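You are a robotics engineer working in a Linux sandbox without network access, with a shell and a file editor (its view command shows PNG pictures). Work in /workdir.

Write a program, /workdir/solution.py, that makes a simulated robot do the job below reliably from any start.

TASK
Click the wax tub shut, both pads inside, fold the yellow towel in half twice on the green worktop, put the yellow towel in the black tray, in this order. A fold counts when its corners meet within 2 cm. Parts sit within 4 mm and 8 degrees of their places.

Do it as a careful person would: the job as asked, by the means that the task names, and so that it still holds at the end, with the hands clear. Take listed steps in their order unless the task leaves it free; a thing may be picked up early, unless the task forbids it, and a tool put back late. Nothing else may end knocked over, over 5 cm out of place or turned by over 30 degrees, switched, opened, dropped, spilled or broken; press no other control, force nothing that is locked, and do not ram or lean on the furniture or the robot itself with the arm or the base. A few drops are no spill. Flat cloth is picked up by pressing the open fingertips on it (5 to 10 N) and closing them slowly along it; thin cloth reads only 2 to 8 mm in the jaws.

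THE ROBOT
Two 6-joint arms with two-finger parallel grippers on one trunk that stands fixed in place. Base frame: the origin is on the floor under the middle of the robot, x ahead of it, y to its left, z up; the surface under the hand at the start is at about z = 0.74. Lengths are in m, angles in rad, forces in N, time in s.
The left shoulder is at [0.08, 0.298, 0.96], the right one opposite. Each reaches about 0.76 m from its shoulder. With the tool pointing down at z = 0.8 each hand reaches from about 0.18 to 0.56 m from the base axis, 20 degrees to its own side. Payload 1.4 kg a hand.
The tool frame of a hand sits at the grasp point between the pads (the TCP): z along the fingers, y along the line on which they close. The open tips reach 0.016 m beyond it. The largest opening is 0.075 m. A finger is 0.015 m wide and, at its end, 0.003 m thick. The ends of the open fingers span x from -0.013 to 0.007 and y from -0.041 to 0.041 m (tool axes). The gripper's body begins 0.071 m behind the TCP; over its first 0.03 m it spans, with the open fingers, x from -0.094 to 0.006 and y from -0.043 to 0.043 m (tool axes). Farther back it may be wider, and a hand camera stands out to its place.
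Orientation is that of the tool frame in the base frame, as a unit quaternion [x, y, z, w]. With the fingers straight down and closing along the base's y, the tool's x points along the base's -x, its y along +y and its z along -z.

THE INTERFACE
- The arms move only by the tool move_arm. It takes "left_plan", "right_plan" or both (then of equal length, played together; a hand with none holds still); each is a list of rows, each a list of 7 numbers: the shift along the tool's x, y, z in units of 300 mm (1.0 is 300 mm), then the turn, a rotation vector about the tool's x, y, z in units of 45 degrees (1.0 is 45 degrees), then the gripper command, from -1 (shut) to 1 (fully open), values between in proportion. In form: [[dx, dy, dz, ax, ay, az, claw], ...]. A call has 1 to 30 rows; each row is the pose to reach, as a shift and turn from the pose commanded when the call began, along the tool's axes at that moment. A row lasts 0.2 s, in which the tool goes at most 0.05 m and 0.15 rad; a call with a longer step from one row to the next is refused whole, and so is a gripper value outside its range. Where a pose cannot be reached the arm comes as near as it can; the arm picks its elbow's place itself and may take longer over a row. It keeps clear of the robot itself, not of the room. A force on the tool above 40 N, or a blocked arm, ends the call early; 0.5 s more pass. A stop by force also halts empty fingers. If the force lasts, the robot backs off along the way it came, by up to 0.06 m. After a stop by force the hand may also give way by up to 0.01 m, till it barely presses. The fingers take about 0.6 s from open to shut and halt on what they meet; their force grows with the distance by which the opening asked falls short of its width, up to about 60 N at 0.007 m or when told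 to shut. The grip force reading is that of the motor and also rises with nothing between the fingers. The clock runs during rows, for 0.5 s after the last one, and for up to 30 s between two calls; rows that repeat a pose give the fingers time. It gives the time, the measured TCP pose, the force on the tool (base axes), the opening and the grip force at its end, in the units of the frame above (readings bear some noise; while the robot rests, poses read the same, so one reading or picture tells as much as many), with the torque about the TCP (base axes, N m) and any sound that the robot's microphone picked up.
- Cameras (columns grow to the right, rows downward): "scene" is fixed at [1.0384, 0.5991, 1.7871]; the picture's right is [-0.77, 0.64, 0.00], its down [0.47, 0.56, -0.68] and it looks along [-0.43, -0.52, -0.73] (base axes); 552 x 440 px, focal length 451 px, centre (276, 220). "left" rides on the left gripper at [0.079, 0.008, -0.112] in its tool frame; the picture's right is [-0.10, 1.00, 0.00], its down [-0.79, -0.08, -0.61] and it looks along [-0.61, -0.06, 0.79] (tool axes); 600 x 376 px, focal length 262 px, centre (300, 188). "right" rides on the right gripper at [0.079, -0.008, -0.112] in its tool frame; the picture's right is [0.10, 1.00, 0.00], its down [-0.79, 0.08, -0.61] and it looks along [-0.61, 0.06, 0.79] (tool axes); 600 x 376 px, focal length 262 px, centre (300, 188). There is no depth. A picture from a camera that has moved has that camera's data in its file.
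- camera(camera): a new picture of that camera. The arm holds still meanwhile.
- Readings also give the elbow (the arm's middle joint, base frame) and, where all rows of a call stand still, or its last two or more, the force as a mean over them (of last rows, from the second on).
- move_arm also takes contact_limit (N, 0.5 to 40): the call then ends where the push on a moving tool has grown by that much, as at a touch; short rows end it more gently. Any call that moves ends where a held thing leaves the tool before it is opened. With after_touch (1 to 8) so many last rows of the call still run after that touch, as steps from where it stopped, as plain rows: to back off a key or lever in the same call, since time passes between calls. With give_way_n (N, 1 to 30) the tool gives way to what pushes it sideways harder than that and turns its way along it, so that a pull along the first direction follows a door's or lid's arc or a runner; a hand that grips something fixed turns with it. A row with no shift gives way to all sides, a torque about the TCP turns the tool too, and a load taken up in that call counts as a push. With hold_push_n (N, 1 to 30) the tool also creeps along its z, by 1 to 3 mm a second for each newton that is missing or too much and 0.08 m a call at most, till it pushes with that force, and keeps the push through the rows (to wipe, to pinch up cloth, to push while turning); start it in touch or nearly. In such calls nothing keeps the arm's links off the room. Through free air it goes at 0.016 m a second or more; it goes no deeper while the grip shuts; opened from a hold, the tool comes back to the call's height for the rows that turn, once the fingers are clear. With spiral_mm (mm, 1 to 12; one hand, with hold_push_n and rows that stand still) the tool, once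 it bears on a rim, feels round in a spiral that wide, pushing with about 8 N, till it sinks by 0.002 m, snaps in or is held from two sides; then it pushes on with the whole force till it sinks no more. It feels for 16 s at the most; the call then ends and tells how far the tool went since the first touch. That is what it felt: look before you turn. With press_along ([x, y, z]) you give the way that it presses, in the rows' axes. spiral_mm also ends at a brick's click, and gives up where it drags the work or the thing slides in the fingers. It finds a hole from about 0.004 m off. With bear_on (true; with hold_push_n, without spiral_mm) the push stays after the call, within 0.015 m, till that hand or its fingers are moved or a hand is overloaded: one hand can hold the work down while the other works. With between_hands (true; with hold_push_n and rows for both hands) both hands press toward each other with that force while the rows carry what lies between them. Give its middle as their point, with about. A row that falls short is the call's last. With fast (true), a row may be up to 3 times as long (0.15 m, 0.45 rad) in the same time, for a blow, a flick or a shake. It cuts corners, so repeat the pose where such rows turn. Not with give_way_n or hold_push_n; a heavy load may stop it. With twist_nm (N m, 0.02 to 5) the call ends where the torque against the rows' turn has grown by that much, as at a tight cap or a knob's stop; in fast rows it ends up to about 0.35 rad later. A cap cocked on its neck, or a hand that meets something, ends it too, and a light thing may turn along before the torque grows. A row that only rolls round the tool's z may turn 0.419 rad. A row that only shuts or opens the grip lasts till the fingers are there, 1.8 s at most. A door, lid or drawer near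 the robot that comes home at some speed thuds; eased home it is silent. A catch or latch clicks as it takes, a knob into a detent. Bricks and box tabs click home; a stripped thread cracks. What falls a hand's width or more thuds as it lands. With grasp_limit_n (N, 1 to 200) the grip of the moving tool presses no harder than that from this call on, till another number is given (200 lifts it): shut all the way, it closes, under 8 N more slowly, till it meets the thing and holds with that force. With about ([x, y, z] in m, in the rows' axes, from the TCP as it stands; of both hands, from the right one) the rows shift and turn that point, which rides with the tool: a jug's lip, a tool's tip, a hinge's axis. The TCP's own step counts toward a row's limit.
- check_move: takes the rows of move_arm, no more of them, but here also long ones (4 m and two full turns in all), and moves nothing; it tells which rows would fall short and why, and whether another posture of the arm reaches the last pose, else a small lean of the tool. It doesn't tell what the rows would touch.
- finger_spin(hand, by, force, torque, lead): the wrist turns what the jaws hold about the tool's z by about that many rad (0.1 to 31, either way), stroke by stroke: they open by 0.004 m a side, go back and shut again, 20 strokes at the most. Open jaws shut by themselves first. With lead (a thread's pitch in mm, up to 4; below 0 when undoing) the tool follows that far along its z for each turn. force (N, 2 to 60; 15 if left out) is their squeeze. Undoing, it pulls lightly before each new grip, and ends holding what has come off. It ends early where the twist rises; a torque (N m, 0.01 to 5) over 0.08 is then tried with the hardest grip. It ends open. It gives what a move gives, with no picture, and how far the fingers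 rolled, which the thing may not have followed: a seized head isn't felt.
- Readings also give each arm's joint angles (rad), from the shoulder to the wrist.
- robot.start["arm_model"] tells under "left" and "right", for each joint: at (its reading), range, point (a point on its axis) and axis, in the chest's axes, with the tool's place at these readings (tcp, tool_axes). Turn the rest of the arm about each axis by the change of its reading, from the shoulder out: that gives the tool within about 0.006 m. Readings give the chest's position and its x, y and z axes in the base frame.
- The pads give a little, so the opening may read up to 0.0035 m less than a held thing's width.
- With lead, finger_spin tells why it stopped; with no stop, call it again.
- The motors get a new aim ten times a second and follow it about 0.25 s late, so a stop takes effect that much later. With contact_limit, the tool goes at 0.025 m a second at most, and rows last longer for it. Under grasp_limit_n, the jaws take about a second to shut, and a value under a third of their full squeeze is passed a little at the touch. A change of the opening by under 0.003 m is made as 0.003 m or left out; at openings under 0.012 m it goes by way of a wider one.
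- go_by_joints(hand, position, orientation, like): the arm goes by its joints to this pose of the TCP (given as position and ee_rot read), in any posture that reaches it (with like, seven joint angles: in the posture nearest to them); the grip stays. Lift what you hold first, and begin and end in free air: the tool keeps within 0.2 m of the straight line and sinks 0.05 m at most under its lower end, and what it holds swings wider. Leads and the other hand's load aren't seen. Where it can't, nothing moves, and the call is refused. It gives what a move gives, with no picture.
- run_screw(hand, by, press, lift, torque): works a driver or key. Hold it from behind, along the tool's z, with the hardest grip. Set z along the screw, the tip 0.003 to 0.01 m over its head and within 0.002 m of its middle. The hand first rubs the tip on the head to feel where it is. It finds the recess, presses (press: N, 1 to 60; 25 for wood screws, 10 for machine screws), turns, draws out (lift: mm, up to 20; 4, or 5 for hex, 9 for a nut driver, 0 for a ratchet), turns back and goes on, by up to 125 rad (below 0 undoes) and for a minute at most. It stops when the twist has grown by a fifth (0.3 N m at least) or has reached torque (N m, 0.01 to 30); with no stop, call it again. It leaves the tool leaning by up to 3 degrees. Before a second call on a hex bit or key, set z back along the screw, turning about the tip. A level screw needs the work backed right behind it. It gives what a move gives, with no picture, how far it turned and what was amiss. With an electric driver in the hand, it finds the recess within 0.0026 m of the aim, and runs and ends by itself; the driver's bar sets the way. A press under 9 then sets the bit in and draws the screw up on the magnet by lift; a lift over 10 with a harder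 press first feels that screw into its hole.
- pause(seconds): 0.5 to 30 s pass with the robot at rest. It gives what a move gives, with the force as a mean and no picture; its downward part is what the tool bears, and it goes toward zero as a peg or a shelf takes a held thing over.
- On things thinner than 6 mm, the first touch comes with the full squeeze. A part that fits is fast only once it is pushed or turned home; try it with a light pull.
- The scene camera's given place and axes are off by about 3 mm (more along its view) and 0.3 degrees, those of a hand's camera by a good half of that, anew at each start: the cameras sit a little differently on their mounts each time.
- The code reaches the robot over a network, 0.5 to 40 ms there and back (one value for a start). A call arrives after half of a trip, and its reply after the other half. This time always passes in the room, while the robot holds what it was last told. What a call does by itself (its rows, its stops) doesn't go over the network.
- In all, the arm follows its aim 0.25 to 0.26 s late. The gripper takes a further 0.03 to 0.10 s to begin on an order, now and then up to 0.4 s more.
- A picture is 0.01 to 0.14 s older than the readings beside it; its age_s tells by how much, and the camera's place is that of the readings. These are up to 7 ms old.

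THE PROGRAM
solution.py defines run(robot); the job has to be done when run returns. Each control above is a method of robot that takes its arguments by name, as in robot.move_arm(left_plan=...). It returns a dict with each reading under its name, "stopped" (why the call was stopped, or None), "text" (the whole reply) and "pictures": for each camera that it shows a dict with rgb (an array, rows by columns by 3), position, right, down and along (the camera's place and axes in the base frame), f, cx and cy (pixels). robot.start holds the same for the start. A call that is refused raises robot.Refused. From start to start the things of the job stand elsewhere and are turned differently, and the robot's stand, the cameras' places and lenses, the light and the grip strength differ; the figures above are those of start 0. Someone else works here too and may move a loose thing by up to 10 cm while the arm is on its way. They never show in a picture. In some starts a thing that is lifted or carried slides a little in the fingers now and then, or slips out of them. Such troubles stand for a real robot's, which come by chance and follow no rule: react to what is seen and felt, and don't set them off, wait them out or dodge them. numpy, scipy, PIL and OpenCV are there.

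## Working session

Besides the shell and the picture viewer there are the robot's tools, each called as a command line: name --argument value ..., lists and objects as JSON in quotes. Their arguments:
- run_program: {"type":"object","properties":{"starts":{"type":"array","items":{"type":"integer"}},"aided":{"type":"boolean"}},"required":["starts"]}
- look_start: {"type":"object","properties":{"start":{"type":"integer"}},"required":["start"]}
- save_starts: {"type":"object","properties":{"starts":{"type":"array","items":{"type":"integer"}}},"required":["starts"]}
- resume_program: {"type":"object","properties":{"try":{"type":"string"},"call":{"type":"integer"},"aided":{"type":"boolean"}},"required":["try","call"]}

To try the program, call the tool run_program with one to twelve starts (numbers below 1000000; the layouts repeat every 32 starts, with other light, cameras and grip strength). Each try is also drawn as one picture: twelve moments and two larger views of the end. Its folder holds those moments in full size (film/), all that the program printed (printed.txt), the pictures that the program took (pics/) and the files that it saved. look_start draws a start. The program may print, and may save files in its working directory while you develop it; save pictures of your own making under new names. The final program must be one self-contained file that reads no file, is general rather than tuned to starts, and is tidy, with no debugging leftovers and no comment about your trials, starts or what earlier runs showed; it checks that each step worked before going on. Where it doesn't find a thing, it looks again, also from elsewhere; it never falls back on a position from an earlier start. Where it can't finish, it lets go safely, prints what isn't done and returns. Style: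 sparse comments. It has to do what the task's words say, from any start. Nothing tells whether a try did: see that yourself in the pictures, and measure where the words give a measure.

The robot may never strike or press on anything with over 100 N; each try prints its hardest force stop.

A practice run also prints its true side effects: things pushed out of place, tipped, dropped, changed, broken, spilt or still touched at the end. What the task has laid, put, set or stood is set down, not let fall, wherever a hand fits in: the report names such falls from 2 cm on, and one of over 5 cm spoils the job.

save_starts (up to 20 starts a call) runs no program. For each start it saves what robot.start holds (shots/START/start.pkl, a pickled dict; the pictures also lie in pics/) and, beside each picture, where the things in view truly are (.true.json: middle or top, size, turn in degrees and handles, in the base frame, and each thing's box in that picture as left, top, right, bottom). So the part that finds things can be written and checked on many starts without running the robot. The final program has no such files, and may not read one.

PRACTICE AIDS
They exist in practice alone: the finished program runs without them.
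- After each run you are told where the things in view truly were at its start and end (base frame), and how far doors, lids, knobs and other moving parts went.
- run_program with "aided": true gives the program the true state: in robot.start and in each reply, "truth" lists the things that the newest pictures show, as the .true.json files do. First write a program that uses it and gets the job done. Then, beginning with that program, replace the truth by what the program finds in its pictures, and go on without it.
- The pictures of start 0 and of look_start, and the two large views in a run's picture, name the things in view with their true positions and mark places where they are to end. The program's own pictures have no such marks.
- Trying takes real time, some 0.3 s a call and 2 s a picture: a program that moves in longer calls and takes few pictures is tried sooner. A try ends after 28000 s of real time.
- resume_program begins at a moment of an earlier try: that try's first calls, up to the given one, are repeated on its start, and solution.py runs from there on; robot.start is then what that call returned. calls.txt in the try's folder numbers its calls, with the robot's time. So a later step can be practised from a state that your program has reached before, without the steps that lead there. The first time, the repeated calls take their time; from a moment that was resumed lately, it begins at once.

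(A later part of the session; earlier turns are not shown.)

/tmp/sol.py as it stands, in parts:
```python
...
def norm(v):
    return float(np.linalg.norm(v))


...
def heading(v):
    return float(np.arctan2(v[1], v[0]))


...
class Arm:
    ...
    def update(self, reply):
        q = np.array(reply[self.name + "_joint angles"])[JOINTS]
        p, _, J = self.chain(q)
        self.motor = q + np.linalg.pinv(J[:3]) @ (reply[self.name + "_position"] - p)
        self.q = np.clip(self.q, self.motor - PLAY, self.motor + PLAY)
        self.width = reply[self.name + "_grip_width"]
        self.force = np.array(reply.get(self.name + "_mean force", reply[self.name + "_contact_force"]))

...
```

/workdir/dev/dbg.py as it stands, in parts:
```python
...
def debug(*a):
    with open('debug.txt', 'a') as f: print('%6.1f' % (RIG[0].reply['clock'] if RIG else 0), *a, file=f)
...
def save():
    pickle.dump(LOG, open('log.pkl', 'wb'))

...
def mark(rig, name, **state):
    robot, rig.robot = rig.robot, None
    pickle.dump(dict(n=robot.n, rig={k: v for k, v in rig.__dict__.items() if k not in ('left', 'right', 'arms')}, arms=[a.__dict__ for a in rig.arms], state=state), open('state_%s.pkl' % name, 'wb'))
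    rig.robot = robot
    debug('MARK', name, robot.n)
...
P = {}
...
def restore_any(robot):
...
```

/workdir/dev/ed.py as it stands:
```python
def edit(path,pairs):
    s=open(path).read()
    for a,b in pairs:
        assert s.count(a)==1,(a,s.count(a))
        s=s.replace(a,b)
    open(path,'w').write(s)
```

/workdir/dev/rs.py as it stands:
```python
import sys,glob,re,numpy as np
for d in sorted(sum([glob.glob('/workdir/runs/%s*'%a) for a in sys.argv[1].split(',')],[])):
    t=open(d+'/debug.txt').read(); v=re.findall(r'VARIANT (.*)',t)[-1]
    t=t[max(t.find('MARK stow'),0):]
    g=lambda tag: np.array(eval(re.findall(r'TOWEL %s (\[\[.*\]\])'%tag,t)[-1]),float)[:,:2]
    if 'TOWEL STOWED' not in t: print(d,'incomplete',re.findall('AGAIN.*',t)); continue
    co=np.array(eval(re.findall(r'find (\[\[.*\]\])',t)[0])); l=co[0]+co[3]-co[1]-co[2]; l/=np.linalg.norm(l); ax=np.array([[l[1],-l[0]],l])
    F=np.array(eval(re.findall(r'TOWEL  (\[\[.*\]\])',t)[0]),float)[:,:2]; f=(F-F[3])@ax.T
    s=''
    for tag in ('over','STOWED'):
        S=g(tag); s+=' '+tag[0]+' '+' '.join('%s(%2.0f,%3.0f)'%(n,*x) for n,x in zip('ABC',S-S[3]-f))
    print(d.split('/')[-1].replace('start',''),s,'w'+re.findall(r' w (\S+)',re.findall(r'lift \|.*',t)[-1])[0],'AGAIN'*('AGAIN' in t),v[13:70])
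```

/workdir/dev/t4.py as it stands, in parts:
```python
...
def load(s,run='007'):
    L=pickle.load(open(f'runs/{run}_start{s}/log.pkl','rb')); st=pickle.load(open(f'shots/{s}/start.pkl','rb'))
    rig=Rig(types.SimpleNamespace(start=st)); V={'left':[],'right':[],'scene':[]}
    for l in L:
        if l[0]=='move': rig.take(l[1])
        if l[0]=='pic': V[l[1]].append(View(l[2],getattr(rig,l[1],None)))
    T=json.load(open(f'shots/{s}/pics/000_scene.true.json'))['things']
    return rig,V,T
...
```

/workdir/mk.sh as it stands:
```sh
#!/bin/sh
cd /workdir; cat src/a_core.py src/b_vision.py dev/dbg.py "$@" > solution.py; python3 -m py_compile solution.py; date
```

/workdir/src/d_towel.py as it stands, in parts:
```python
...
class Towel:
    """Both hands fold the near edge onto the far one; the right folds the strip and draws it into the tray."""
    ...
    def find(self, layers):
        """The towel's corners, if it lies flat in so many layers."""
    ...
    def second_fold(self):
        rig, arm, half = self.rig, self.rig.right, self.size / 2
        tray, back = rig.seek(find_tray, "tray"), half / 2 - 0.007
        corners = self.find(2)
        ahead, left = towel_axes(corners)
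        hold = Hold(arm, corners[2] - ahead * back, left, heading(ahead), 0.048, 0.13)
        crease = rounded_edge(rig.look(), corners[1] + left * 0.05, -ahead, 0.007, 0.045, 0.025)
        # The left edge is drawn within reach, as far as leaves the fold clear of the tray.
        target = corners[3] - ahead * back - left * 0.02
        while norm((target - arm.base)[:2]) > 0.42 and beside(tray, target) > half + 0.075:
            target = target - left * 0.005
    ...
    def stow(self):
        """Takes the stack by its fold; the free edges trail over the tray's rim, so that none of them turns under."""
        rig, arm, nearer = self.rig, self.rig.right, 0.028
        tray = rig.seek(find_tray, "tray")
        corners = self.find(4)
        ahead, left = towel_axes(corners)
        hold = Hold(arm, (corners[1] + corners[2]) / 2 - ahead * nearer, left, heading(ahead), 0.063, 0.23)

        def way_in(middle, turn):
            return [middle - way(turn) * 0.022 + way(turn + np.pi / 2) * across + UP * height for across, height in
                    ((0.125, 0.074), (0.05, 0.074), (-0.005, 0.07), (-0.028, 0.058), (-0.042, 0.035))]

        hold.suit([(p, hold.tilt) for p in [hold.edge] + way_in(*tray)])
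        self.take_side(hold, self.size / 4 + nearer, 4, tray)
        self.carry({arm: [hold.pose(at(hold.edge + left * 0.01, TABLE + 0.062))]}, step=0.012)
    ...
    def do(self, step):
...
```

run_program --starts '[269,289,295,250,220,221,222,223,226,227,228,229]' --aided true

```text
start 269: the program ran to its end; ended at 124 s after 105 calls; force stops 0; side effects: none; picture: runs/098_start269/film.png
truly, at the start (base frame, m): wax tub middle [0.321, 0.298, 0.772], turned 103.0 degrees; wax pad middle [0.533, 0.477, 0.748], turned 91.0 degrees; wax pad middle [0.515, 0.34, 0.748], turned 45.0 degrees; tub lid middle [0.343, 0.492, 0.747], turned -7.0 degrees; yellow towel middle [0.552, 0.073, 0.744], its own corners [[0.38, 0.248, 0.744], [0.368, -0.095, 0.743], [0.725, -0.111, 0.745], [0.734, 0.245, 0.744]], 98% lying open; green worktop top [0.602, 0.05, 0.74], turned -90.0 degrees; black tray top [0.46, -0.3, 0.744], turned -90.0 degrees; black tray middle [0.46, -0.3, 0.76], turned -90.0 degrees
truly, at the end (base frame, m): wax tub middle [0.321, 0.298, 0.772], turned 103.0 degrees; wax pad middle [0.533, 0.477, 0.748], turned 91.0 degrees; wax pad middle [0.515, 0.34, 0.748], turned 45.0 degrees; tub lid middle [0.343, 0.492, 0.747], turned -7.0 degrees; yellow towel middle [0.463, -0.304, 0.756], its own corners [[0.534, -0.205, 0.752], [0.538, -0.201, 0.756], [0.54, -0.219, 0.765], [0.535, -0.209, 0.747]], 26% lying open; green worktop top [0.602, 0.05, 0.74], turned -90.0 degrees; black tray top [0.46, -0.3, 0.744], turned -90.0 degrees; black tray middle [0.46, -0.3, 0.76], turned -90.0 degrees

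start 289: the program ran to its end; ended at 142 s after 117 calls; force stops 0; side effects: none; picture: runs/098_start289/film.png
truly, at the start (base frame, m): wax tub middle [0.474, 0.49, 0.772], turned -164.0 degrees; wax pad middle [0.36, 0.364, 0.748], turned -97.0 degrees; wax pad middle [0.516, 0.244, 0.748], turned 112.0 degrees; tub lid middle [0.497, 0.383, 0.747], turned -170.0 degrees; yellow towel middle [0.548, 0.026, 0.744], its own corners [[0.344, 0.162, 0.744], [0.402, -0.176, 0.743], [0.754, -0.119, 0.745], [0.692, 0.231, 0.744]], 98% lying open; green worktop top [0.652, 0.0, 0.74], turned -90.0 degrees; black tray top [0.51, -0.35, 0.744], turned -90.0 degrees
truly, at the end (base frame, m): wax tub middle [0.474, 0.49, 0.772], turned -164.0 degrees; wax pad middle [0.36, 0.364, 0.748], turned -97.0 degrees; wax pad middle [0.516, 0.244, 0.748], turned 112.0 degrees; tub lid middle [0.497, 0.383, 0.747], turned -170.0 degrees; yellow towel middle [0.513, -0.356, 0.756], its own corners [[0.58, -0.252, 0.754], [0.582, -0.258, 0.759], [0.597, -0.274, 0.762], [0.583, -0.251, 0.748]], 26% lying open; green worktop top [0.652, 0.0, 0.74], turned -90.0 degrees; black tray top [0.51, -0.35, 0.744], turned -90.0 degrees; black tray middle [0.51, -0.35, 0.76], turned -90.0 degrees

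start 295: the program ran to its end; ended at 116 s after 101 calls; force stops 0; side effects: none; picture: runs/098_start295/film.png
truly, at the start (base frame, m): wax tub middle [0.348, 0.074, 0.772], turned -9.0 degrees; wax pad middle [0.602, 0.16, 0.748], turned -11.0 degrees; wax pad middle [0.492, 0.323, 0.748], turned -154.0 degrees; tub lid middle [0.326, 0.177, 0.747], turned -41.0 degrees; yellow towel middle [0.472, -0.128, 0.744], its own corners [[0.272, 0.014, 0.744], [0.32, -0.326, 0.743], [0.674, -0.278, 0.745], [0.621, 0.073, 0.744]], 98% lying open; green worktop top [0.602, -0.15, 0.74], turned -90.0 degrees; black tray top [0.46, -0.5, 0.744], turned -90.0 degrees
truly, at the end (base frame, m): wax tub middle [0.348, 0.074, 0.772], turned -9.0 degrees; wax pad middle [0.602, 0.16, 0.748], turned -11.0 degrees; wax pad middle [0.492, 0.323, 0.748], turned -154.0 degrees; tub lid middle [0.326, 0.177, 0.747], turned -41.0 degrees; yellow towel middle [0.47, -0.493, 0.756], its own corners [[0.542, -0.396, 0.752], [0.549, -0.393, 0.755], [0.546, -0.407, 0.765], [0.545, -0.401, 0.747]], 26% lying open; green worktop top [0.602, -0.15, 0.74], turned -90.0 degrees; black tray top [0.46, -0.5, 0.744], turned -90.0 degrees; black tray middle [0.46, -0.5, 0.76], turned -90.0 degrees

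start 250: the program ran to its end; ended at 133 s after 111 calls; force stops 0; side effects: none; picture: runs/098_start250/film.png
truly, at the start (base frame, m): wax tub middle [0.566, 0.531, 0.772], turned 18.0 degrees; wax pad middle [0.428, 0.481, 0.748], turned -167.0 degrees; wax pad middle [0.462, 0.326, 0.748], turned 41.0 degrees; tub lid middle [0.33, 0.576, 0.747], turned -132.0 degrees; yellow towel middle [0.452, 0.058, 0.744], its own corners [[0.254, 0.202, 0.744], [0.298, -0.138, 0.743], [0.652, -0.095, 0.745], [0.604, 0.258, 0.744]], 98% lying open; green worktop top [0.552, 0.05, 0.74], turned -90.0 degrees; black tray top [0.41, -0.3, 0.744], turned -90.0 degrees; black tray middle [0.41, -0.3, 0.76], turned -90.0 degrees
truly, at the end (base frame, m): wax tub middle [0.566, 0.531, 0.772], turned 18.0 degrees; wax pad middle [0.428, 0.481, 0.748], turned -167.0 degrees; wax pad middle [0.462, 0.326, 0.748], turned 41.0 degrees; tub lid middle [0.33, 0.576, 0.747], turned -132.0 degrees; yellow towel middle [0.405, -0.31, 0.756], its own corners [[0.469, -0.202, 0.752], [0.473, -0.212, 0.759], [0.479, -0.224, 0.764], [0.475, -0.205, 0.748]], 26% lying open; green worktop top [0.552, 0.05, 0.74], turned -90.0 degrees; black tray top [0.41, -0.3, 0.744], turned -90.0 degrees; black tray middle [0.41, -0.3, 0.76], turned -90.0 degrees

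start 220: the program ran to its end; ended at 122 s after 104 calls; force stops 0; side effects: none; picture: runs/098_start220/film.png
truly, at the start (base frame, m): wax tub middle [0.417, 0.42, 0.772], turned 35.0 degrees; wax pad middle [0.484, 0.191, 0.748], turned 110.0 degrees; wax pad middle [0.418, 0.279, 0.748], turned -163.0 degrees; tub lid middle [0.345, 0.186, 0.747], turned -46.0 degrees; yellow towel middle [0.435, -0.071, 0.744], its own corners [[0.223, 0.053, 0.744], [0.301, -0.281, 0.743], [0.649, -0.204, 0.745], [0.566, 0.142, 0.744]], 98% lying open; green worktop top [0.552, -0.1, 0.74], turned -90.0 degrees; black tray top [0.41, -0.45, 0.744], turned -90.0 degrees; red tray middle [0.31, 0.81, 0.753], turned -90.0 degrees
truly, at the end (base frame, m): wax tub middle [0.417, 0.42, 0.772], turned 35.0 degrees; wax pad middle [0.484, 0.191, 0.748], turned 110.0 degrees; wax pad middle [0.418, 0.279, 0.748], turned -163.0 degrees; tub lid middle [0.345, 0.186, 0.747], turned -46.0 degrees; yellow towel middle [0.417, -0.453, 0.756], its own corners [[0.491, -0.359, 0.752], [0.491, -0.353, 0.757], [0.496, -0.37, 0.764], [0.495, -0.361, 0.747]], 26% lying open; green worktop top [0.552, -0.1, 0.74], turned -90.0 degrees; black tray top [0.41, -0.45, 0.744], turned -90.0 degrees; black tray middle [0.41, -0.45, 0.76], turned -90.0 degrees

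start 221: the program ran to its end; ended at 115 s after 102 calls; force stops 0; side effects: none; picture: runs/098_start221/film.png
truly, at the start (base frame, m): wax tub middle [0.272, 0.275, 0.772], turned 92.0 degrees; wax pad middle [0.361, 0.343, 0.748], turned -69.0 degrees; wax pad middle [0.405, 0.44, 0.748], turned 161.0 degrees; tub lid middle [0.303, 0.457, 0.747], turned -2.0 degrees; yellow towel middle [0.467, 0.083, 0.744], its own corners [[0.27, 0.229, 0.744], [0.311, -0.111, 0.743], [0.666, -0.072, 0.745], [0.621, 0.281, 0.744]], 98% lying open; green worktop top [0.502, 0.05, 0.74], turned -90.0 degrees; black tray top [0.36, -0.3, 0.744], turned -90.0 degrees; black tray middle [0.36, -0.3, 0.76], turned -90.0 degrees
truly, at the end (base frame, m): wax tub middle [0.272, 0.275, 0.772], turned 92.0 degrees; wax pad middle [0.361, 0.343, 0.748], turned -69.0 degrees; wax pad middle [0.405, 0.44, 0.748], turned 161.0 degrees; tub lid middle [0.303, 0.457, 0.747], turned -2.0 degrees; yellow towel middle [0.372, -0.293, 0.756], its own corners [[0.446, -0.196, 0.753], [0.45, -0.197, 0.757], [0.448, -0.212, 0.766], [0.45, -0.196, 0.747]], 26% lying open; green worktop top [0.502, 0.05, 0.74], turned -90.0 degrees; black tray top [0.36, -0.3, 0.744], turned -90.0 degrees; black tray middle [0.36, -0.3, 0.76], turned -90.0 degrees

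start 222: the program ran to its end; ended at 133 s after 109 calls; force stops 0; side effects: none; picture: runs/098_start222/film.png
truly, at the start (base frame, m): wax tub middle [0.39, 0.443, 0.772], turned 144.0 degrees; wax pad middle [0.443, 0.243, 0.748], turned -154.0 degrees; wax pad middle [0.509, 0.465, 0.748], turned -168.0 degrees; tub lid middle [0.354, 0.268, 0.747], turned 89.0 degrees; yellow towel middle [0.463, 0.004, 0.744], its own corners [[0.264, 0.147, 0.744], [0.31, -0.193, 0.743], [0.664, -0.148, 0.745], [0.614, 0.204, 0.744]], 98% lying open; green worktop top [0.552, 0.0, 0.74], turned -90.0 degrees; black tray top [0.41, -0.35, 0.744], turned -90.0 degrees
truly, at the end (base frame, m): wax tub middle [0.39, 0.443, 0.772], turned 144.0 degrees; wax pad middle [0.443, 0.243, 0.748], turned -154.0 degrees; wax pad middle [0.509, 0.465, 0.748], turned -168.0 degrees; tub lid middle [0.354, 0.268, 0.747], turned 89.0 degrees; yellow towel middle [0.417, -0.355, 0.756], its own corners [[0.489, -0.26, 0.753], [0.5, -0.261, 0.753], [0.501, -0.27, 0.763], [0.49, -0.259, 0.747]], 26% lying open; green worktop top [0.552, 0.0, 0.74], turned -90.0 degrees; black tray top [0.41, -0.35, 0.744], turned -90.0 degrees; black tray middle [0.41, -0.35, 0.76], turned -90.0 degrees

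start 223: the program ran to its end; ended at 140 s after 116 calls; force stops 0; side effects: none; picture: runs/098_start223/film.png
truly, at the start (base frame, m): wax tub middle [0.368, 0.225, 0.772], turned -10.0 degrees; wax pad middle [0.62, 0.329, 0.748], turned -20.0 degrees; wax pad middle [0.517, 0.229, 0.748], turned 91.0 degrees; tub lid middle [0.566, 0.424, 0.747], turned 30.0 degrees; yellow towel middle [0.558, -0.002, 0.744], its own corners [[0.361, 0.144, 0.744], [0.402, -0.197, 0.743], [0.757, -0.157, 0.745], [0.711, 0.196, 0.744]], 98% lying open; green worktop top [0.652, -0.05, 0.74], turned -90.0 degrees; black tray top [0.51, -0.4, 0.744], turned -90.0 degrees
truly, at the end (base frame, m): wax tub middle [0.368, 0.225, 0.772], turned -10.0 degrees; wax pad middle [0.62, 0.329, 0.748], turned -20.0 degrees; wax pad middle [0.517, 0.229, 0.748], turned 91.0 degrees; tub lid middle [0.566, 0.424, 0.747], turned 30.0 degrees; yellow towel middle [0.52, -0.407, 0.756], its own corners [[0.591, -0.308, 0.752], [0.592, -0.306, 0.758], [0.593, -0.32, 0.766], [0.594, -0.309, 0.747]], 26% lying open; green worktop top [0.652, -0.05, 0.74], turned -90.0 degrees; black tray top [0.51, -0.4, 0.744], turned -90.0 degrees; black tray middle [0.51, -0.4, 0.76], turned -90.0 degrees

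start 226: the program ran to its end; ended at 109 s after 102 calls; force stops 0; side effects: none; picture: runs/098_start226/film.png
truly, at the start (base frame, m): wax tub middle [0.426, 0.425, 0.772], turned 135.0 degrees; wax pad middle [0.539, 0.415, 0.748], turned 43.0 degrees; wax pad middle [0.638, 0.208, 0.748], turned -52.0 degrees; tub lid middle [0.418, 0.275, 0.747], turned 55.0 degrees; yellow towel middle [0.516, -0.048, 0.744], its own corners [[0.322, 0.102, 0.744], [0.357, -0.24, 0.743], [0.712, -0.206, 0.745], [0.673, 0.147, 0.744]], 98% lying open; green worktop top [0.602, -0.05, 0.74], turned -90.0 degrees; black tray top [0.46, -0.4, 0.744], turned -90.0 degrees
truly, at the end (base frame, m): wax tub middle [0.426, 0.425, 0.772], turned 135.0 degrees; wax pad middle [0.539, 0.415, 0.748], turned 43.0 degrees; wax pad middle [0.638, 0.208, 0.748], turned -52.0 degrees; tub lid middle [0.418, 0.275, 0.747], turned 55.0 degrees; yellow towel middle [0.462, -0.398, 0.756], its own corners [[0.534, -0.3, 0.752], [0.53, -0.294, 0.757], [0.535, -0.308, 0.764], [0.537, -0.303, 0.747]], 26% lying open; green worktop top [0.602, -0.05, 0.74], turned -90.0 degrees; black tray top [0.46, -0.4, 0.744], turned -90.0 degrees; black tray middle [0.46, -0.4, 0.76], turned -90.0 degrees

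start 227: the program ran to its end; ended at 123 s after 108 calls; force stops 0; side effects: none; picture: runs/098_start227/film.png
truly, at the start (base frame, m): wax tub middle [0.405, 0.176, 0.772], turned 116.0 degrees; wax pad middle [0.29, 0.117, 0.748], turned -167.0 degrees; wax pad middle [0.628, 0.195, 0.748], turned -116.0 degrees; tub lid middle [0.517, 0.326, 0.747], turned -112.0 degrees; yellow towel middle [0.489, -0.134, 0.744], its own corners [[0.281, -0.003, 0.744], [0.348, -0.34, 0.743], [0.699, -0.273, 0.745], [0.627, 0.075, 0.744]], 98% lying open; green worktop top [0.602, -0.15, 0.74], turned -90.0 degrees; black tray top [0.46, -0.5, 0.744], turned -90.0 degrees
truly, at the end (base frame, m): wax tub middle [0.405, 0.176, 0.772], turned 116.0 degrees; wax pad middle [0.29, 0.117, 0.748], turned -167.0 degrees; wax pad middle [0.628, 0.195, 0.748], turned -116.0 degrees; tub lid middle [0.517, 0.326, 0.747], turned -112.0 degrees; yellow towel middle [0.466, -0.501, 0.756], its own corners [[0.543, -0.408, 0.752], [0.542, -0.401, 0.757], [0.548, -0.417, 0.765], [0.545, -0.41, 0.747]], 26% lying open; green worktop top [0.602, -0.15, 0.74], turned -90.0 degrees; black tray top [0.46, -0.5, 0.744], turned -90.0 degrees; black tray middle [0.46, -0.5, 0.76], turned -90.0 degrees; red tray middle [0.36, 0.76, 0.753], turned -90.0 degrees

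start 228: the program ran to its end; ended at 120 s after 104 calls; force stops 0; side effects: none; picture: runs/098_start228/film.png
truly, at the start (base frame, m): wax tub middle [0.419, 0.174, 0.772], turned 169.0 degrees; wax pad middle [0.602, 0.212, 0.748], turned 180.0 degrees; wax pad middle [0.515, 0.113, 0.748], turned 36.0 degrees; tub lid middle [0.298, 0.3, 0.747], turned 16.0 degrees; yellow towel middle [0.476, -0.146, 0.744], its own corners [[0.281, 0.003, 0.744], [0.318, -0.339, 0.743], [0.673, -0.303, 0.745], [0.632, 0.05, 0.744]], 98% lying open; green worktop top [0.602, -0.15, 0.74], turned -90.0 degrees; black tray top [0.46, -0.5, 0.744], turned -90.0 degrees; red tray middle [0.36, 0.76, 0.753], turned -90.0 degrees
truly, at the end (base frame, m): wax tub middle [0.419, 0.174, 0.772], turned 169.0 degrees; wax pad middle [0.602, 0.212, 0.748], turned 180.0 degrees; wax pad middle [0.515, 0.113, 0.748], turned 36.0 degrees; tub lid middle [0.298, 0.3, 0.747], turned 16.0 degrees; yellow towel middle [0.455, -0.495, 0.756], its own corners [[0.529, -0.399, 0.751], [0.527, -0.392, 0.755], [0.529, -0.406, 0.765], [0.532, -0.403, 0.747]], 26% lying open; green worktop top [0.602, -0.15, 0.74], turned -90.0 degrees; black tray top [0.46, -0.5, 0.744], turned -90.0 degrees; black tray middle [0.46, -0.5, 0.76], turned -90.0 degrees; red tray middle [0.36, 0.76, 0.753], turned -90.0 degrees

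start 229: the program ran to its end; ended at 129 s after 107 calls; force stops 0; side effects: none; picture: runs/098_start229/film.png
truly, at the start (base frame, m): wax tub middle [0.343, 0.304, 0.772], turned -173.0 degrees; wax pad middle [0.528, 0.32, 0.748], turned 60.0 degrees; wax pad middle [0.434, 0.446, 0.748], turned -103.0 degrees; tub lid middle [0.209, 0.316, 0.747], turned -86.0 degrees; yellow towel middle [0.45, 0.013, 0.744], its own corners [[0.25, 0.155, 0.744], [0.299, -0.185, 0.743], [0.652, -0.137, 0.745], [0.599, 0.214, 0.744]], 98% lying open; green worktop top [0.502, 0.0, 0.74], turned -90.0 degrees; black tray top [0.36, -0.35, 0.744], turned -90.0 degrees; black tray middle [0.36, -0.35, 0.76], turned -90.0 degrees
truly, at the end (base frame, m): wax tub middle [0.343, 0.304, 0.772], turned -173.0 degrees; wax pad middle [0.528, 0.32, 0.748], turned 60.0 degrees; wax pad middle [0.434, 0.446, 0.748], turned -103.0 degrees; tub lid middle [0.209, 0.316, 0.747], turned -86.0 degrees; yellow towel middle [0.367, -0.353, 0.757], its own corners [[0.439, -0.262, 0.752], [0.438, -0.247, 0.754], [0.444, -0.26, 0.764], [0.44, -0.263, 0.747]], 26% lying open; green worktop top [0.502, 0.0, 0.74], turned -90.0 degrees; black tray top [0.36, -0.35, 0.744], turned -90.0 degrees; black tray middle [0.36, -0.35, 0.76], turned -90.0 degrees
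```

```bash
cd /workdir && python3 dev/d2.py 098; python3 dev/rs.py 098
```

```text
 220  -6   0   3  12  12 -87  -5  -9   6  -9  16  -4   1   8  -9  18   4 38 9 
 221  -4   2  13  15  20 -84   1 -12   5   1  13   0  -2  -1 -16  16  16 19 
 222  -5   2   5  15  16 -88   1  -6   1  -7  11  10  11  -2 -11  16   8 22 15 
 223  -3   0   9  15  17 -87  -1 -10   1 -11  16  -2  -1   3 -11  14   8 24 14 
 226  -4   5   1  11  11 -88  -3  -4   6  -6  12  -7  -2   9  -5  15   0 11 
 227  -3   4   2  12  12 -85  -6  -5   7  -7  14  -3   3   9  -7  17   0 4 
 228  -2   5   4  13  13 -85  -3  -8   9  -4  14  -5  -3  11  -3  14   0 31 0 
 229  -5   4   8  14  16 -90  -5  -9  16   6  17  -2   4  16   3  16   8 14 
 250  -6   4   3  16  16 -85 -11  -7  -3  -9  14  -2   4  -7 -19  24  20 24 4 
 269  -0   5  11  12  16 -84   2 -13   8  -6  21   3   5   8 -10  18  16 37 -1 
 289  -6   1 -13   6  15 -89 -11   4  -3 -21  24  -1  14  -7 -23  28  16 31 20 
 295  -4   3  14  19  24 -82   0 -10   6  -1  13   4   1   8  -6  14   0 9 
       a  ya   b  yb  m1 tip exB exC eyB eyC  m2 sxB sxC syB syC  mS pitch
      -4   3   5  13  16 -86  -3  -8   5  -6  15  -1   3   5 -10  18   8
     1.6 1.7 6.9 3.0 3.5 2.2 4.2 4.3 5.1 6.4 3.5 4.4 5.0 7.0 6.8 4.1 7.1
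098_220  o A( 1,  2) B( 1,  3) C( 9,  1) S A( 1,  1) B( 1,  2) C(10,  0) w13.2  
098_221  o A(-2, -4) B(-2, -6) C( 9,-16) S A(-1, -5) B(-1, -6) C(10,-17) w9.8  
098_222  o A( 3, -3) B( 9, -4) C(16, -5) S A( 4, -3) B( 9, -3) C(17, -4) w12.5  
098_223  o A( 1,  1) B(-1,  3) C( 8,  2) S A( 1,  0) B(-1,  2) C( 9,  0) w13.3  
098_226  o A( 1, -2) B(-3,  3) C( 3,  2) S A(-0, -2) B(-4,  3) C( 2,  1) w13.7  
098_227  o A(-1, -1) B( 4,  2) C( 8,  1) S A(-1, -1) B( 3,  2) C( 8,  0) w13.9  
098_228  o A(-1, -1) B(-2,  3) C( 6,  3) S A(-1, -1) B(-2,  2) C( 5,  1) w12.6  
098_229  o A( 3, -2) B( 5,  1) C(13, -2) S A( 3, -3) B( 3, -0) C(13, -3) w13.8  
098_250  o A( 1, -2) B( 8, -3) C(10, -8) S A(-0, -2) B( 9, -4) C(11,-10) w9.9  
098_269  o A(-1,  0) B( 1,  0) C(17, -4) S A(-1,  0) B( 1,  0) C(18, -4) w12.7  
098_289  o A( 1, -3) B( 9, -4) C( 9, -3) S A( 2, -2) B(10, -4) C(10, -2) w13.8  
098_295  o A( 1,  0) B( 4,  2) C(12, -3) S A( 0,  0) B( 4,  2) C(11, -5) w13.0  
```

```bash
cd /workdir && python3 dev/rs.py 04,05,06,070,072,073 2>/dev/null | grep "=" | sed 's/ o A([^)]*) B([^)]*) C([^)]*)//' | head -60; python3 dev/rs.py 058,059,060 2>/dev/null | sed 's/ o A([^)]*) B([^)]*) C([^)]*)//' | cut -c1-60 | paste - - 
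```

```text
040_157  S A( 3,-14) B( 3,-20) C(12,-25) w11.0  pin4=1
041_157  S A( 0, -2) B( 2, -6) C(12,-16) w9.9 AGAIN tilt4=.4,bite4=.06
042_157  S A( 1, -8) B( 1,-13) C(10,-17) w11.4  bite4=.052
043_148  S A( 4, -4) B(11,-16) C(14,-16) w12.9  pin4=1
045_148  S A( 3, -5) B(11,-13) C(14,-10) w12.2  bite4=.052
047_153  S A( 4,-13) B(10,-13) C(10,-14) w10.6  pin4=.7
048_153  S A( 2,-14) B( 7,-14) C( 7,-15) w11.4  in4=.003
049_153  S A( 3,-12) B( 8,-13) C( 9,-15) w10.7  bite4=.061
050_153  S A( 1,-16) B( 7,-15) C( 8,-17) w10.7  tilt4=.1
051_153  S A( 2, -0) B( 7,  1) C( 8, -3) w13.1  tilt4=.28
052_159  S A( 2, -2) B( 7, -2) C(10, -5) w13.5  tilt4=.28
053_154  S A( 4, -3) B( 9, -5) C(16, -8) w14.7 AGAIN tilt4=.28
054_157  S A( 1, -5) B( 2, -7) C(11,-11) w10.3  tilt4=.28
055_148  S A( 4, -6) B(10,-15) C(13,-13) w10.9  tilt4=.28
056_132  S A(-1, -2) B( 0, -4) C( 4,-10) w9.9  tilt4=.28
057_151  S A( 1, -5) B(10, -7) C(19,-11) w13.0  tilt4=.28
061_183  S A( 2,  0) B( 5,  3) C( 8,  2) w13.3  back=.03
062_183  S A( 3,  0) B( 6,  2) C( 9,  2) w13.3  yaw=.25
063_183  S A(20,-15) B(20, -0) C(23,  6) w12.6  up=(.06,.15),path=((.14,.17),(.06,.16),(.01,.12),(-.025,.
064_186  S A( 1, -2) B( 4,  1) C(11, -0) w13.3  back=.03
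065_186  S A( 3, -3) B( 6, -1) C(11, -2) w13.0  yaw=.25
066_186  S A( 4, -9) B( 6, -6) C(12, -1) w13.0  up=(.06,.15),path=((.14,.17),(.06,.16),(.01,.12),(-.025,.
067_186  S A(-2, -1) B( 1, -0) C(12, -1) w13.0  back=.05
068_186  S A(-1, -1) B( 2,  2) C( 8,  1) w13.3  back=.03,up=(.01,.06),path=((.125,.062),(.05,.065),(-.005
069_183  S A( 2,  1) B( 5,  4) C(11,  3) w13.2  back=.05
070_183  S A( 1,  0) B( 4,  3) C( 7,  2) w12.9  back=.03,up=(.01,.06),path=((.125,.062),(.05,.065),(-.005
072_183  S A( 3, -7) B( 4, -4) C( 5, -4) w10.3  path=((0.125, 0.063), (0.05, 0.066), (-0.01, 0.066), (-0.
073_183  S A( 1, -0) B( 4,  2) C( 4,  2) w11.2  x=0
058_160  S A( 1, -3) B( 4, -1) C( 7, -1) w12.4  	058_161  S A( 1, -6) B( 5, -4) C( 8, -7) w11.6  
058_162  S A( 4, -3) B( 9, -3) C(11, -6) w15.1  	058_163  S A( 1, -1) B( 9, -1) C( 9, -1) w13.0  
058_164  S A(-1,  1) B( 4,  2) C(12, -5) w11.1  	/workdir/runs/058_start165 incomplete ["AGAIN the towel isn'
058_166  S A( 1, -0) B(13, -1) C(17, -9) w12.8  	058_167  S A( 3, -1) B( 4,  0) C( 9, -3) w13.1  
058_168  S A( 1,  3) B( 3,  4) C( 7,  2) w13.2  	058_169  S A( 3, -2) B( 5, -2) C( 8, -2) w11.0  
058_170  S A( 4, -5) B( 7, -3) C(10, -4) w13.5  	058_171  S A( 5, -5) B( 8, -3) C(10, -5) w13.7  
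059_165  S A( 4, -5) B( 7, -7) C(12, -7) w12.0  	059_166  S A( 3, -0) B(14, -2) C(14, -3) w13.3  
059_172  S A(-0, -1) B(15,-15) C(16,-18) w11.8  	059_173  S A( 0,  2) B( 6, -2) C(13, -4) w13.7  
059_174  S A(-1, -0) B(-0, -1) C( 3, -8) w11.4 AGAIN 	059_175  S A( 1, -1) B( 4, -3) C(13, -4) w13.7  
059_176  S A( 2, -2) B( 7, -2) C( 9, -3) w13.3  	059_177  S A( 1,  0) B( 3, -1) C( 4, -0) w11.5  
059_178  S A( 2, -0) B( 4,  0) C( 7, -1) w13.2  	059_179  S A( 1, -2) B( 3, -2) C( 5,  1) w12.9  
059_180  S A( 2, -1) B( 6, -1) C( 9, -1) w13.1  	059_181  S A( 2,-12) B( 4,-15) C( 9,-20) w11.2  
060_166  S A( 3, -2) B(13, -3) C(13, -4) w13.6  	060_172  S A( 3, -9) B( 6,-10) C(12,-12) w12.0  
060_173  S A(-0,  2) B( 2,  1) C( 8, -0) w13.9  	060_175  S A( 2,  1) B( 3, -2) C( 5, -3) w13.3  
060_179  S A(-0, -2) B( 6, -6) C(11, -7) w12.5  	060_182  S A( 5, -7) B(11, -8) C(10, -5) w11.7  
060_183  S A( 7, -7) B(11, -7) C(12, -7) w12.2  	060_184  S A( 2, -3) B( 6, -1) C( 6, -2) w12.7  
060_185  S A( 4, -3) B( 8, -5) C( 8, -3) w12.9  	060_186  S A( 4, -6) B( 8, -8) C(14, -8) w13.7  
060_187  S A( 2, -1) B( 6,  0) C( 7, -1) w13.5  	060_188  S A( 3, -8) B( 5,-10) C(13,-14) w11.2  
```

```bash
cd /workdir && cat > dev/mc.py <<'EOF'
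import sys,glob,re,numpy as np
np.set_printoptions(precision=1,suppress=True,linewidth=200)
rows=[]
for d in sorted(sum([glob.glob('/workdir/runs/%s_*'%a) for a in sys.argv[1].split(',')],[])):
    T=open(d+'/debug.txt').read()
    if 'TOWEL STOWED' not in T or d.endswith(('075_start231','075_start211')): continue
    g=lambda tag: np.array(eval(re.findall(r'TOWEL %s (\[\[.*\]\])'%tag,T)[-1]),float)[:,:2]
    F=g('FOLD2'); co=np.array(eval(re.findall(r'find (\[\[.*\]\])',T)[-1])); l=co[0]+co[3]-co[1]-co[2]; l/=np.linalg.norm(l); ax=np.array([[l[1],-l[0]],l])
    e=(F-F[3])@ax.T; S=g('STOWED'); s=S-S[3]
    rows.append(dict(e=e,st=s-e,w=float(re.findall(r' w (\S+)',re.findall(r'lift \|.*',T)[-1])[0]),run=int(d.split('/')[-1][:3]),pitch=float(re.findall(r'pitch (\S+)',T)[-1])))
E=np.array([r['e'] for r in rows]); S=np.array([r['st'] for r in rows]); w=np.array([r['w'] for r in rows]); run=np.array([r['run'] for r in rows]); pitch=np.array([r['pitch'] for r in rows])
mx=lambda X: np.linalg.norm(X[...,:,None,:]-X[...,None,:,:],axis=-1).max((-1,-2))
def ev(name,E,S):
    best=[]
    for dx in range(-4,5):
        for dy in range(-4,7):
            E2=E+np.array([[0,0],[dx,dy],[dx,dy],[0,0]]); a=mx(E2)<20; b=mx(E2[:,None]+S[None])<20
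            best.append(((a[:,None]&b).mean(),a.mean(),b.mean(),dx,dy))
    z=[b for b in best if b[3:]==(0,0)][0]
    print('%-28s now both %.2f f2 %.2f end %.2f | best both %.2f f2 %.2f end %.2f at %d %d'%(name,*z[:3],*max(best)))
print(len(E),'E mean',E.mean(0).ravel(),'sd',E.std(0).ravel())
for n,k in (('narrow',run<90),('narrow thick',(run<90)&(w>11.5)),('wide',run==95),('mid',run==98)): print(n,k.sum(),S[k].mean(0).ravel(),S[k].std(0).ravel()); ev(n,E,S[k])
K=(run<90)&(w>11.5)
ev('low pitch',E[pitch<10],S[K]); ev('high pitch',E[pitch>=10],S[K])
for k in (pitch<10,pitch>=10): print(k.sum(),E[k].mean(0).ravel(),E[k].std(0).ravel())
c=(E[:,1]+E[:,2])/2; c=c-c.mean(0)
for ax in (0,1):
    E2=E.copy(); E2[:,1:3,ax]-=c[:,None,ax]/2; ev('half common %d'%ax,E2,S[K])
dd=(E[:,1]-E[:,2])/2; dd=dd-dd.mean(0); E2=E.copy(); E2[:,1]-=dd/2; E2[:,2]+=dd/2; ev('half diff',E2,S[K])
E2=E.copy(); E2[:,1,1]-=1.5; E2[:,2,1]+=1.5; ev('diff -3',E2,S[K])
EOF
python3 dev/mc.py 071,074,075,095,098
```

```text
58 E mean [-2.4  1.9 -3.9  6.7 -6.5 -5.2  0.   0. ] sd [2.3 2.6 4.5 4.3 4.8 5.5 0.  0. ]
narrow 34 [-0.3 -0.4  0.7  0.3  6.9 -2.3  0.   0. ] [1.7 2.8 2.7 3.6 4.  4.5 0.  0. ]
narrow                       now both 0.71 f2 0.88 end 0.72 | best both 0.71 f2 0.88 end 0.73 at 2 1
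narrow thick 26 [-0.2  0.4  0.6  1.6  7.1 -1.   0.   0. ] [1.6 1.5 2.6 1.7 4.  2.9 0.  0. ]
narrow thick                 now both 0.74 f2 0.88 end 0.76 | best both 0.74 f2 0.88 end 0.76 at 0 -1
wide 12 [ 1.   1.6  2.5  1.7  9.6 -2.5  0.   0. ] [1.5 1.9 2.9 3.  4.  5.3 0.  0. ]
wide                         now both 0.65 f2 0.88 end 0.66 | best both 0.65 f2 0.88 end 0.67 at 0 1
mid 12 [ 0.6 -1.5  2.6 -0.4 10.5 -3.5  0.   0. ] [1.6 1.7 4.5 2.9 4.2 4.9 0.  0. ]
mid                          now both 0.65 f2 0.88 end 0.67 | best both 0.66 f2 0.88 end 0.68 at 0 2
low pitch                    now both 0.80 f2 0.95 end 0.80 | best both 0.81 f2 0.95 end 0.81 at 0 -1
high pitch                   now both 0.60 f2 0.71 end 0.65 | best both 0.62 f2 0.71 end 0.68 at -3 4
41 [-2.2  1.8 -3.8  7.5 -6.8 -4.2  0.   0. ] [2.1 2.6 4.1 3.6 4.5 4.9 0.  0. ]
17 [-2.8  2.2 -4.1  4.8 -6.  -7.9  0.   0. ] [2.6 2.5 5.2 5.1 5.2 5.9 0.  0. ]
half common 0                now both 0.74 f2 0.88 end 0.76 | best both 0.75 f2 0.88 end 0.77 at -1 -1
half common 1                now both 0.76 f2 0.88 end 0.78 | best both 0.76 f2 0.88 end 0.78 at 0 2
half diff                    now both 0.84 f2 0.97 end 0.85 | best both 0.85 f2 0.97 end 0.85 at -1 -1
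diff -3                      now both 0.85 f2 0.97 end 0.85 | best both 0.85 f2 0.97 end 0.85 at 0 0
```

```bash
cd /workdir && python3 - <<'EOF'
exec(open('dev/ed.py').read())
edit('src/d_towel.py',[("heading(ahead), 0.063, 0.23)","heading(ahead), P.get('bite4', 0.058), P.get('tilt4', 0.26))"),
('"tray"), half / 2 - 0.007','"tray"), P.get("back", half / 2 - 0.007)')])
EOF
cat > dev/x_two.py <<'EOF'


def run(robot):
    rig, path = restore_any(robot)
    Q = open('/workdir/dev/queue.txt').read().strip().split('\n')
    open('/workdir/dev/queue.txt', 'w').write('\n'.join(Q[1:]))
    P.update(eval('dict(%s)' % Q[0])); debug('VARIANT', path.split('/')[-2], Q[0])
    towel = Towel(rig); towel.size = pickle.load(open(path, 'rb'))['state']['size']
    try:
        towel.do(towel.second_fold)
        mark(rig, 'stow', size=towel.size)
        towel.do(towel.stow)
    finally:
        save()
EOF
cat > dev/d3.py <<'EOF'
import sys,glob,re
import numpy as np
mx=lambda X: max(np.linalg.norm(p-q) for p in X for q in X)
for d in sorted(sum([glob.glob('/workdir/runs/%s*'%a) for a in sys.argv[1].split(',')],[]),key=lambda d:(d.split('start')[1],d)):
    T=open(d+'/debug.txt').read(); v=re.findall(r'VARIANT (.*)',T)[-1]; T=T[max(T.find('MARK second'),0):]
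    g=lambda tag,k=-1: np.array(eval(re.findall(r'TOWEL %s (\[\[.*\]\])'%tag,T)[k]),float)[:,:2]
    if 'TOWEL STOWED' not in T: print(d,'incomplete',re.findall('AGAIN.*',T)); continue
    F1=g('',0); l=F1[3]-F1[2]; l/=np.linalg.norm(l); b=(F1[1]-F1[2])@np.array([[l[1],-l[0]],l]).T
    co=np.array(eval(re.findall(r'find (\[\[.*\]\])',T)[-1])); l=co[0]+co[3]-co[1]-co[2]; l/=np.linalg.norm(l); ax=np.array([[l[1],-l[0]],l])
    F=g('FOLD2'); e=(F-F[3])@ax.T; S=g('STOWED'); s=S-S[3]
    f=lambda e:'B(%3.0f,%3.0f) C(%3.0f,%3.0f) d(%3.0f,%2.0f) m%2.0f'%(*e[1],*e[2],*(e[1]-e[2]),mx(e))
    print(d.split('/')[-1].replace('start',''),'b(%3.0f,%2.0f)'%tuple(b),f(e),'|',f(s),'w'+re.findall(r' w (\S+)',re.findall(r'lift \|.*',T)[-1])[0],'p'+re.findall(r'pitch (\d+)',T)[-1],','.join(re.findall(r'overhang right \[(\S+),',T)),'AGAIN'*('AGAIN' in T),v[13:60] if '=' in v else '')
EOF
./mk.sh src/c_tub.py src/d_towel.py dev/x_two.py; printf "back=.052\nback=.052\nback=.052\nback=.052\n" > dev/queue.txt; grep "MARK second" runs/095_start{237,218,257}/debug.txt runs/098_start{289,269,220,250,221}/debug.txt
```

```text
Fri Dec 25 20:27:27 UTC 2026
runs/095_start237/debug.txt:  45.2 MARK second_fold 44
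runs/095_start218/debug.txt:  61.1 MARK second_fold 59
runs/095_start257/debug.txt:  51.6 MARK second_fold 46
runs/098_start289/debug.txt:  69.9 MARK second_fold 57
runs/098_start269/debug.txt:  49.4 MARK second_fold 44
runs/098_start220/debug.txt:  48.8 MARK second_fold 45
runs/098_start250/debug.txt:  48.8 MARK second_fold 45
runs/098_start221/debug.txt:  43.6 MARK second_fold 44
```

resume_program --try "095_start237" --call 44 --aided true

```text
start 237: the program ran to its end; ended at 112 s after 58 calls; force stops 0; side effects: none; picture: runs/099_start237/film.png
truly, at the start (base frame, m): wax tub middle [0.321, 0.298, 0.772], turned 103.0 degrees; wax pad middle [0.533, 0.477, 0.748], turned 91.0 degrees; wax pad middle [0.515, 0.34, 0.748], turned 45.0 degrees; tub lid middle [0.343, 0.492, 0.747], turned -7.0 degrees; yellow towel middle [0.552, 0.073, 0.744], its own corners [[0.38, 0.248, 0.744], [0.368, -0.095, 0.743], [0.725, -0.111, 0.745], [0.734, 0.245, 0.744]], 98% lying open; green worktop top [0.602, 0.05, 0.74], turned -90.0 degrees; black tray top [0.46, -0.3, 0.744], turned -90.0 degrees; black tray middle [0.46, -0.3, 0.76], turned -90.0 degrees
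truly, at the end (base frame, m): wax tub middle [0.321, 0.298, 0.772], turned 103.0 degrees; wax pad middle [0.533, 0.477, 0.748], turned 91.0 degrees; wax pad middle [0.515, 0.34, 0.748], turned 45.0 degrees; tub lid middle [0.343, 0.492, 0.747], turned -7.0 degrees; yellow towel middle [0.46, -0.297, 0.756], its own corners [[0.538, -0.211, 0.752], [0.53, -0.191, 0.751], [0.541, -0.21, 0.765], [0.535, -0.207, 0.747]], 26% lying open; green worktop top [0.602, 0.05, 0.74], turned -90.0 degrees; black tray top [0.46, -0.3, 0.744], turned -90.0 degrees; black tray middle [0.46, -0.3, 0.76], turned -90.0 degrees
```

resume_program --try "098_start220" --call 45 --aided true

```text
start 220: the program ran to its end; ended at 124 s after 58 calls; force stops 0; side effects: none; picture: runs/100_start220/film.png
truly, at the start (base frame, m): wax tub middle [0.417, 0.42, 0.772], turned 35.0 degrees; wax pad middle [0.484, 0.191, 0.748], turned 110.0 degrees; wax pad middle [0.418, 0.279, 0.748], turned -163.0 degrees; tub lid middle [0.345, 0.186, 0.747], turned -46.0 degrees; yellow towel middle [0.435, -0.071, 0.744], its own corners [[0.223, 0.053, 0.744], [0.301, -0.281, 0.743], [0.649, -0.204, 0.745], [0.566, 0.142, 0.744]], 98% lying open; green worktop top [0.552, -0.1, 0.74], turned -90.0 degrees; black tray top [0.41, -0.45, 0.744], turned -90.0 degrees; red tray middle [0.31, 0.81, 0.753], turned -90.0 degrees
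truly, at the end (base frame, m): wax tub middle [0.417, 0.42, 0.772], turned 35.0 degrees; wax pad middle [0.484, 0.191, 0.748], turned 110.0 degrees; wax pad middle [0.418, 0.279, 0.748], turned -163.0 degrees; tub lid middle [0.345, 0.186, 0.747], turned -46.0 degrees; yellow towel middle [0.415, -0.446, 0.756], its own corners [[0.493, -0.355, 0.753], [0.498, -0.353, 0.757], [0.503, -0.373, 0.765], [0.495, -0.352, 0.747]], 27% lying open; green worktop top [0.552, -0.1, 0.74], turned -90.0 degrees; black tray top [0.41, -0.45, 0.744], turned -90.0 degrees; black tray middle [0.41, -0.45, 0.76], turned -90.0 degrees
```

resume_program --try "098_start269" --call 44 --aided true

```text
start 269: the program ran to its end; ended at 209 s after 100 calls; force stops 0; side effects: none; picture: runs/101_start269/film.png
truly, at the start (base frame, m): wax tub middle [0.321, 0.298, 0.772], turned 103.0 degrees; wax pad middle [0.533, 0.477, 0.748], turned 91.0 degrees; wax pad middle [0.515, 0.34, 0.748], turned 45.0 degrees; tub lid middle [0.343, 0.492, 0.747], turned -7.0 degrees; yellow towel middle [0.552, 0.073, 0.744], its own corners [[0.38, 0.248, 0.744], [0.368, -0.095, 0.743], [0.725, -0.111, 0.745], [0.734, 0.245, 0.744]], 98% lying open; green worktop top [0.602, 0.05, 0.74], turned -90.0 degrees; black tray top [0.46, -0.3, 0.744], turned -90.0 degrees; black tray middle [0.46, -0.3, 0.76], turned -90.0 degrees
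truly, at the end (base frame, m): wax tub middle [0.321, 0.298, 0.772], turned 103.0 degrees; wax pad middle [0.533, 0.477, 0.748], turned 91.0 degrees; wax pad middle [0.515, 0.34, 0.748], turned 45.0 degrees; tub lid middle [0.343, 0.492, 0.747], turned -7.0 degrees; yellow towel middle [0.459, -0.298, 0.757], its own corners [[0.531, -0.206, 0.752], [0.541, -0.199, 0.749], [0.535, -0.224, 0.764], [0.53, -0.201, 0.747]], 27% lying open; green worktop top [0.602, 0.05, 0.74], turned -90.0 degrees; black tray top [0.46, -0.3, 0.744], turned -90.0 degrees; black tray middle [0.46, -0.3, 0.76], turned -90.0 degrees
```

```bash
cd /workdir && python3 dev/d3.py 095_start237,098_start220,098_start269,099,100,101; python3 dev/tags.py 099,100,101 laid:scene,FOLD2:scene,STOWED:scene 500 3
```

```text
098_220 b(  3,12) B( -5,  6) C( -9, -9) d(  4,15) m16 | B( -4,  8) C(  1, -9) d( -5,17) m18 w13.2 p4 38,9  
100_220 b(  3,12) B( -3,  8) C( -5, -8) d(  2,16) m16 | B(  3, -1) C(  8,-21) d( -5,20) m22 w11.8 p8 10  back=.052
095_237 b( -6, 3) B( -5,  5) C(  2,-15) d( -7,20) m21 | B(  2,  9) C( 17,-13) d(-15,22) m27 w11.3 p16 22,6  
099_237 b( -6, 3) B( -6, 14) C( -0, -6) d( -6,20) m21 | B( -5, 16) C(  6, -3) d(-11,19) m22 w14.7 p20 16  back=.052
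098_269 b( 11,12) B(  2,  8) C(-13, -6) d( 15,14) m21 | B(  3,  8) C(  5,-10) d( -2,18) m18 w12.7 p16 37,-1  
101_269 b( 11,12) B(  4,  9) C( -5,-10) d(  9,19) m21 | B( 11,  2) C(  5,-23) d(  6,25) m26 w9.8 p20 24,7 AGAIN back=.052
```

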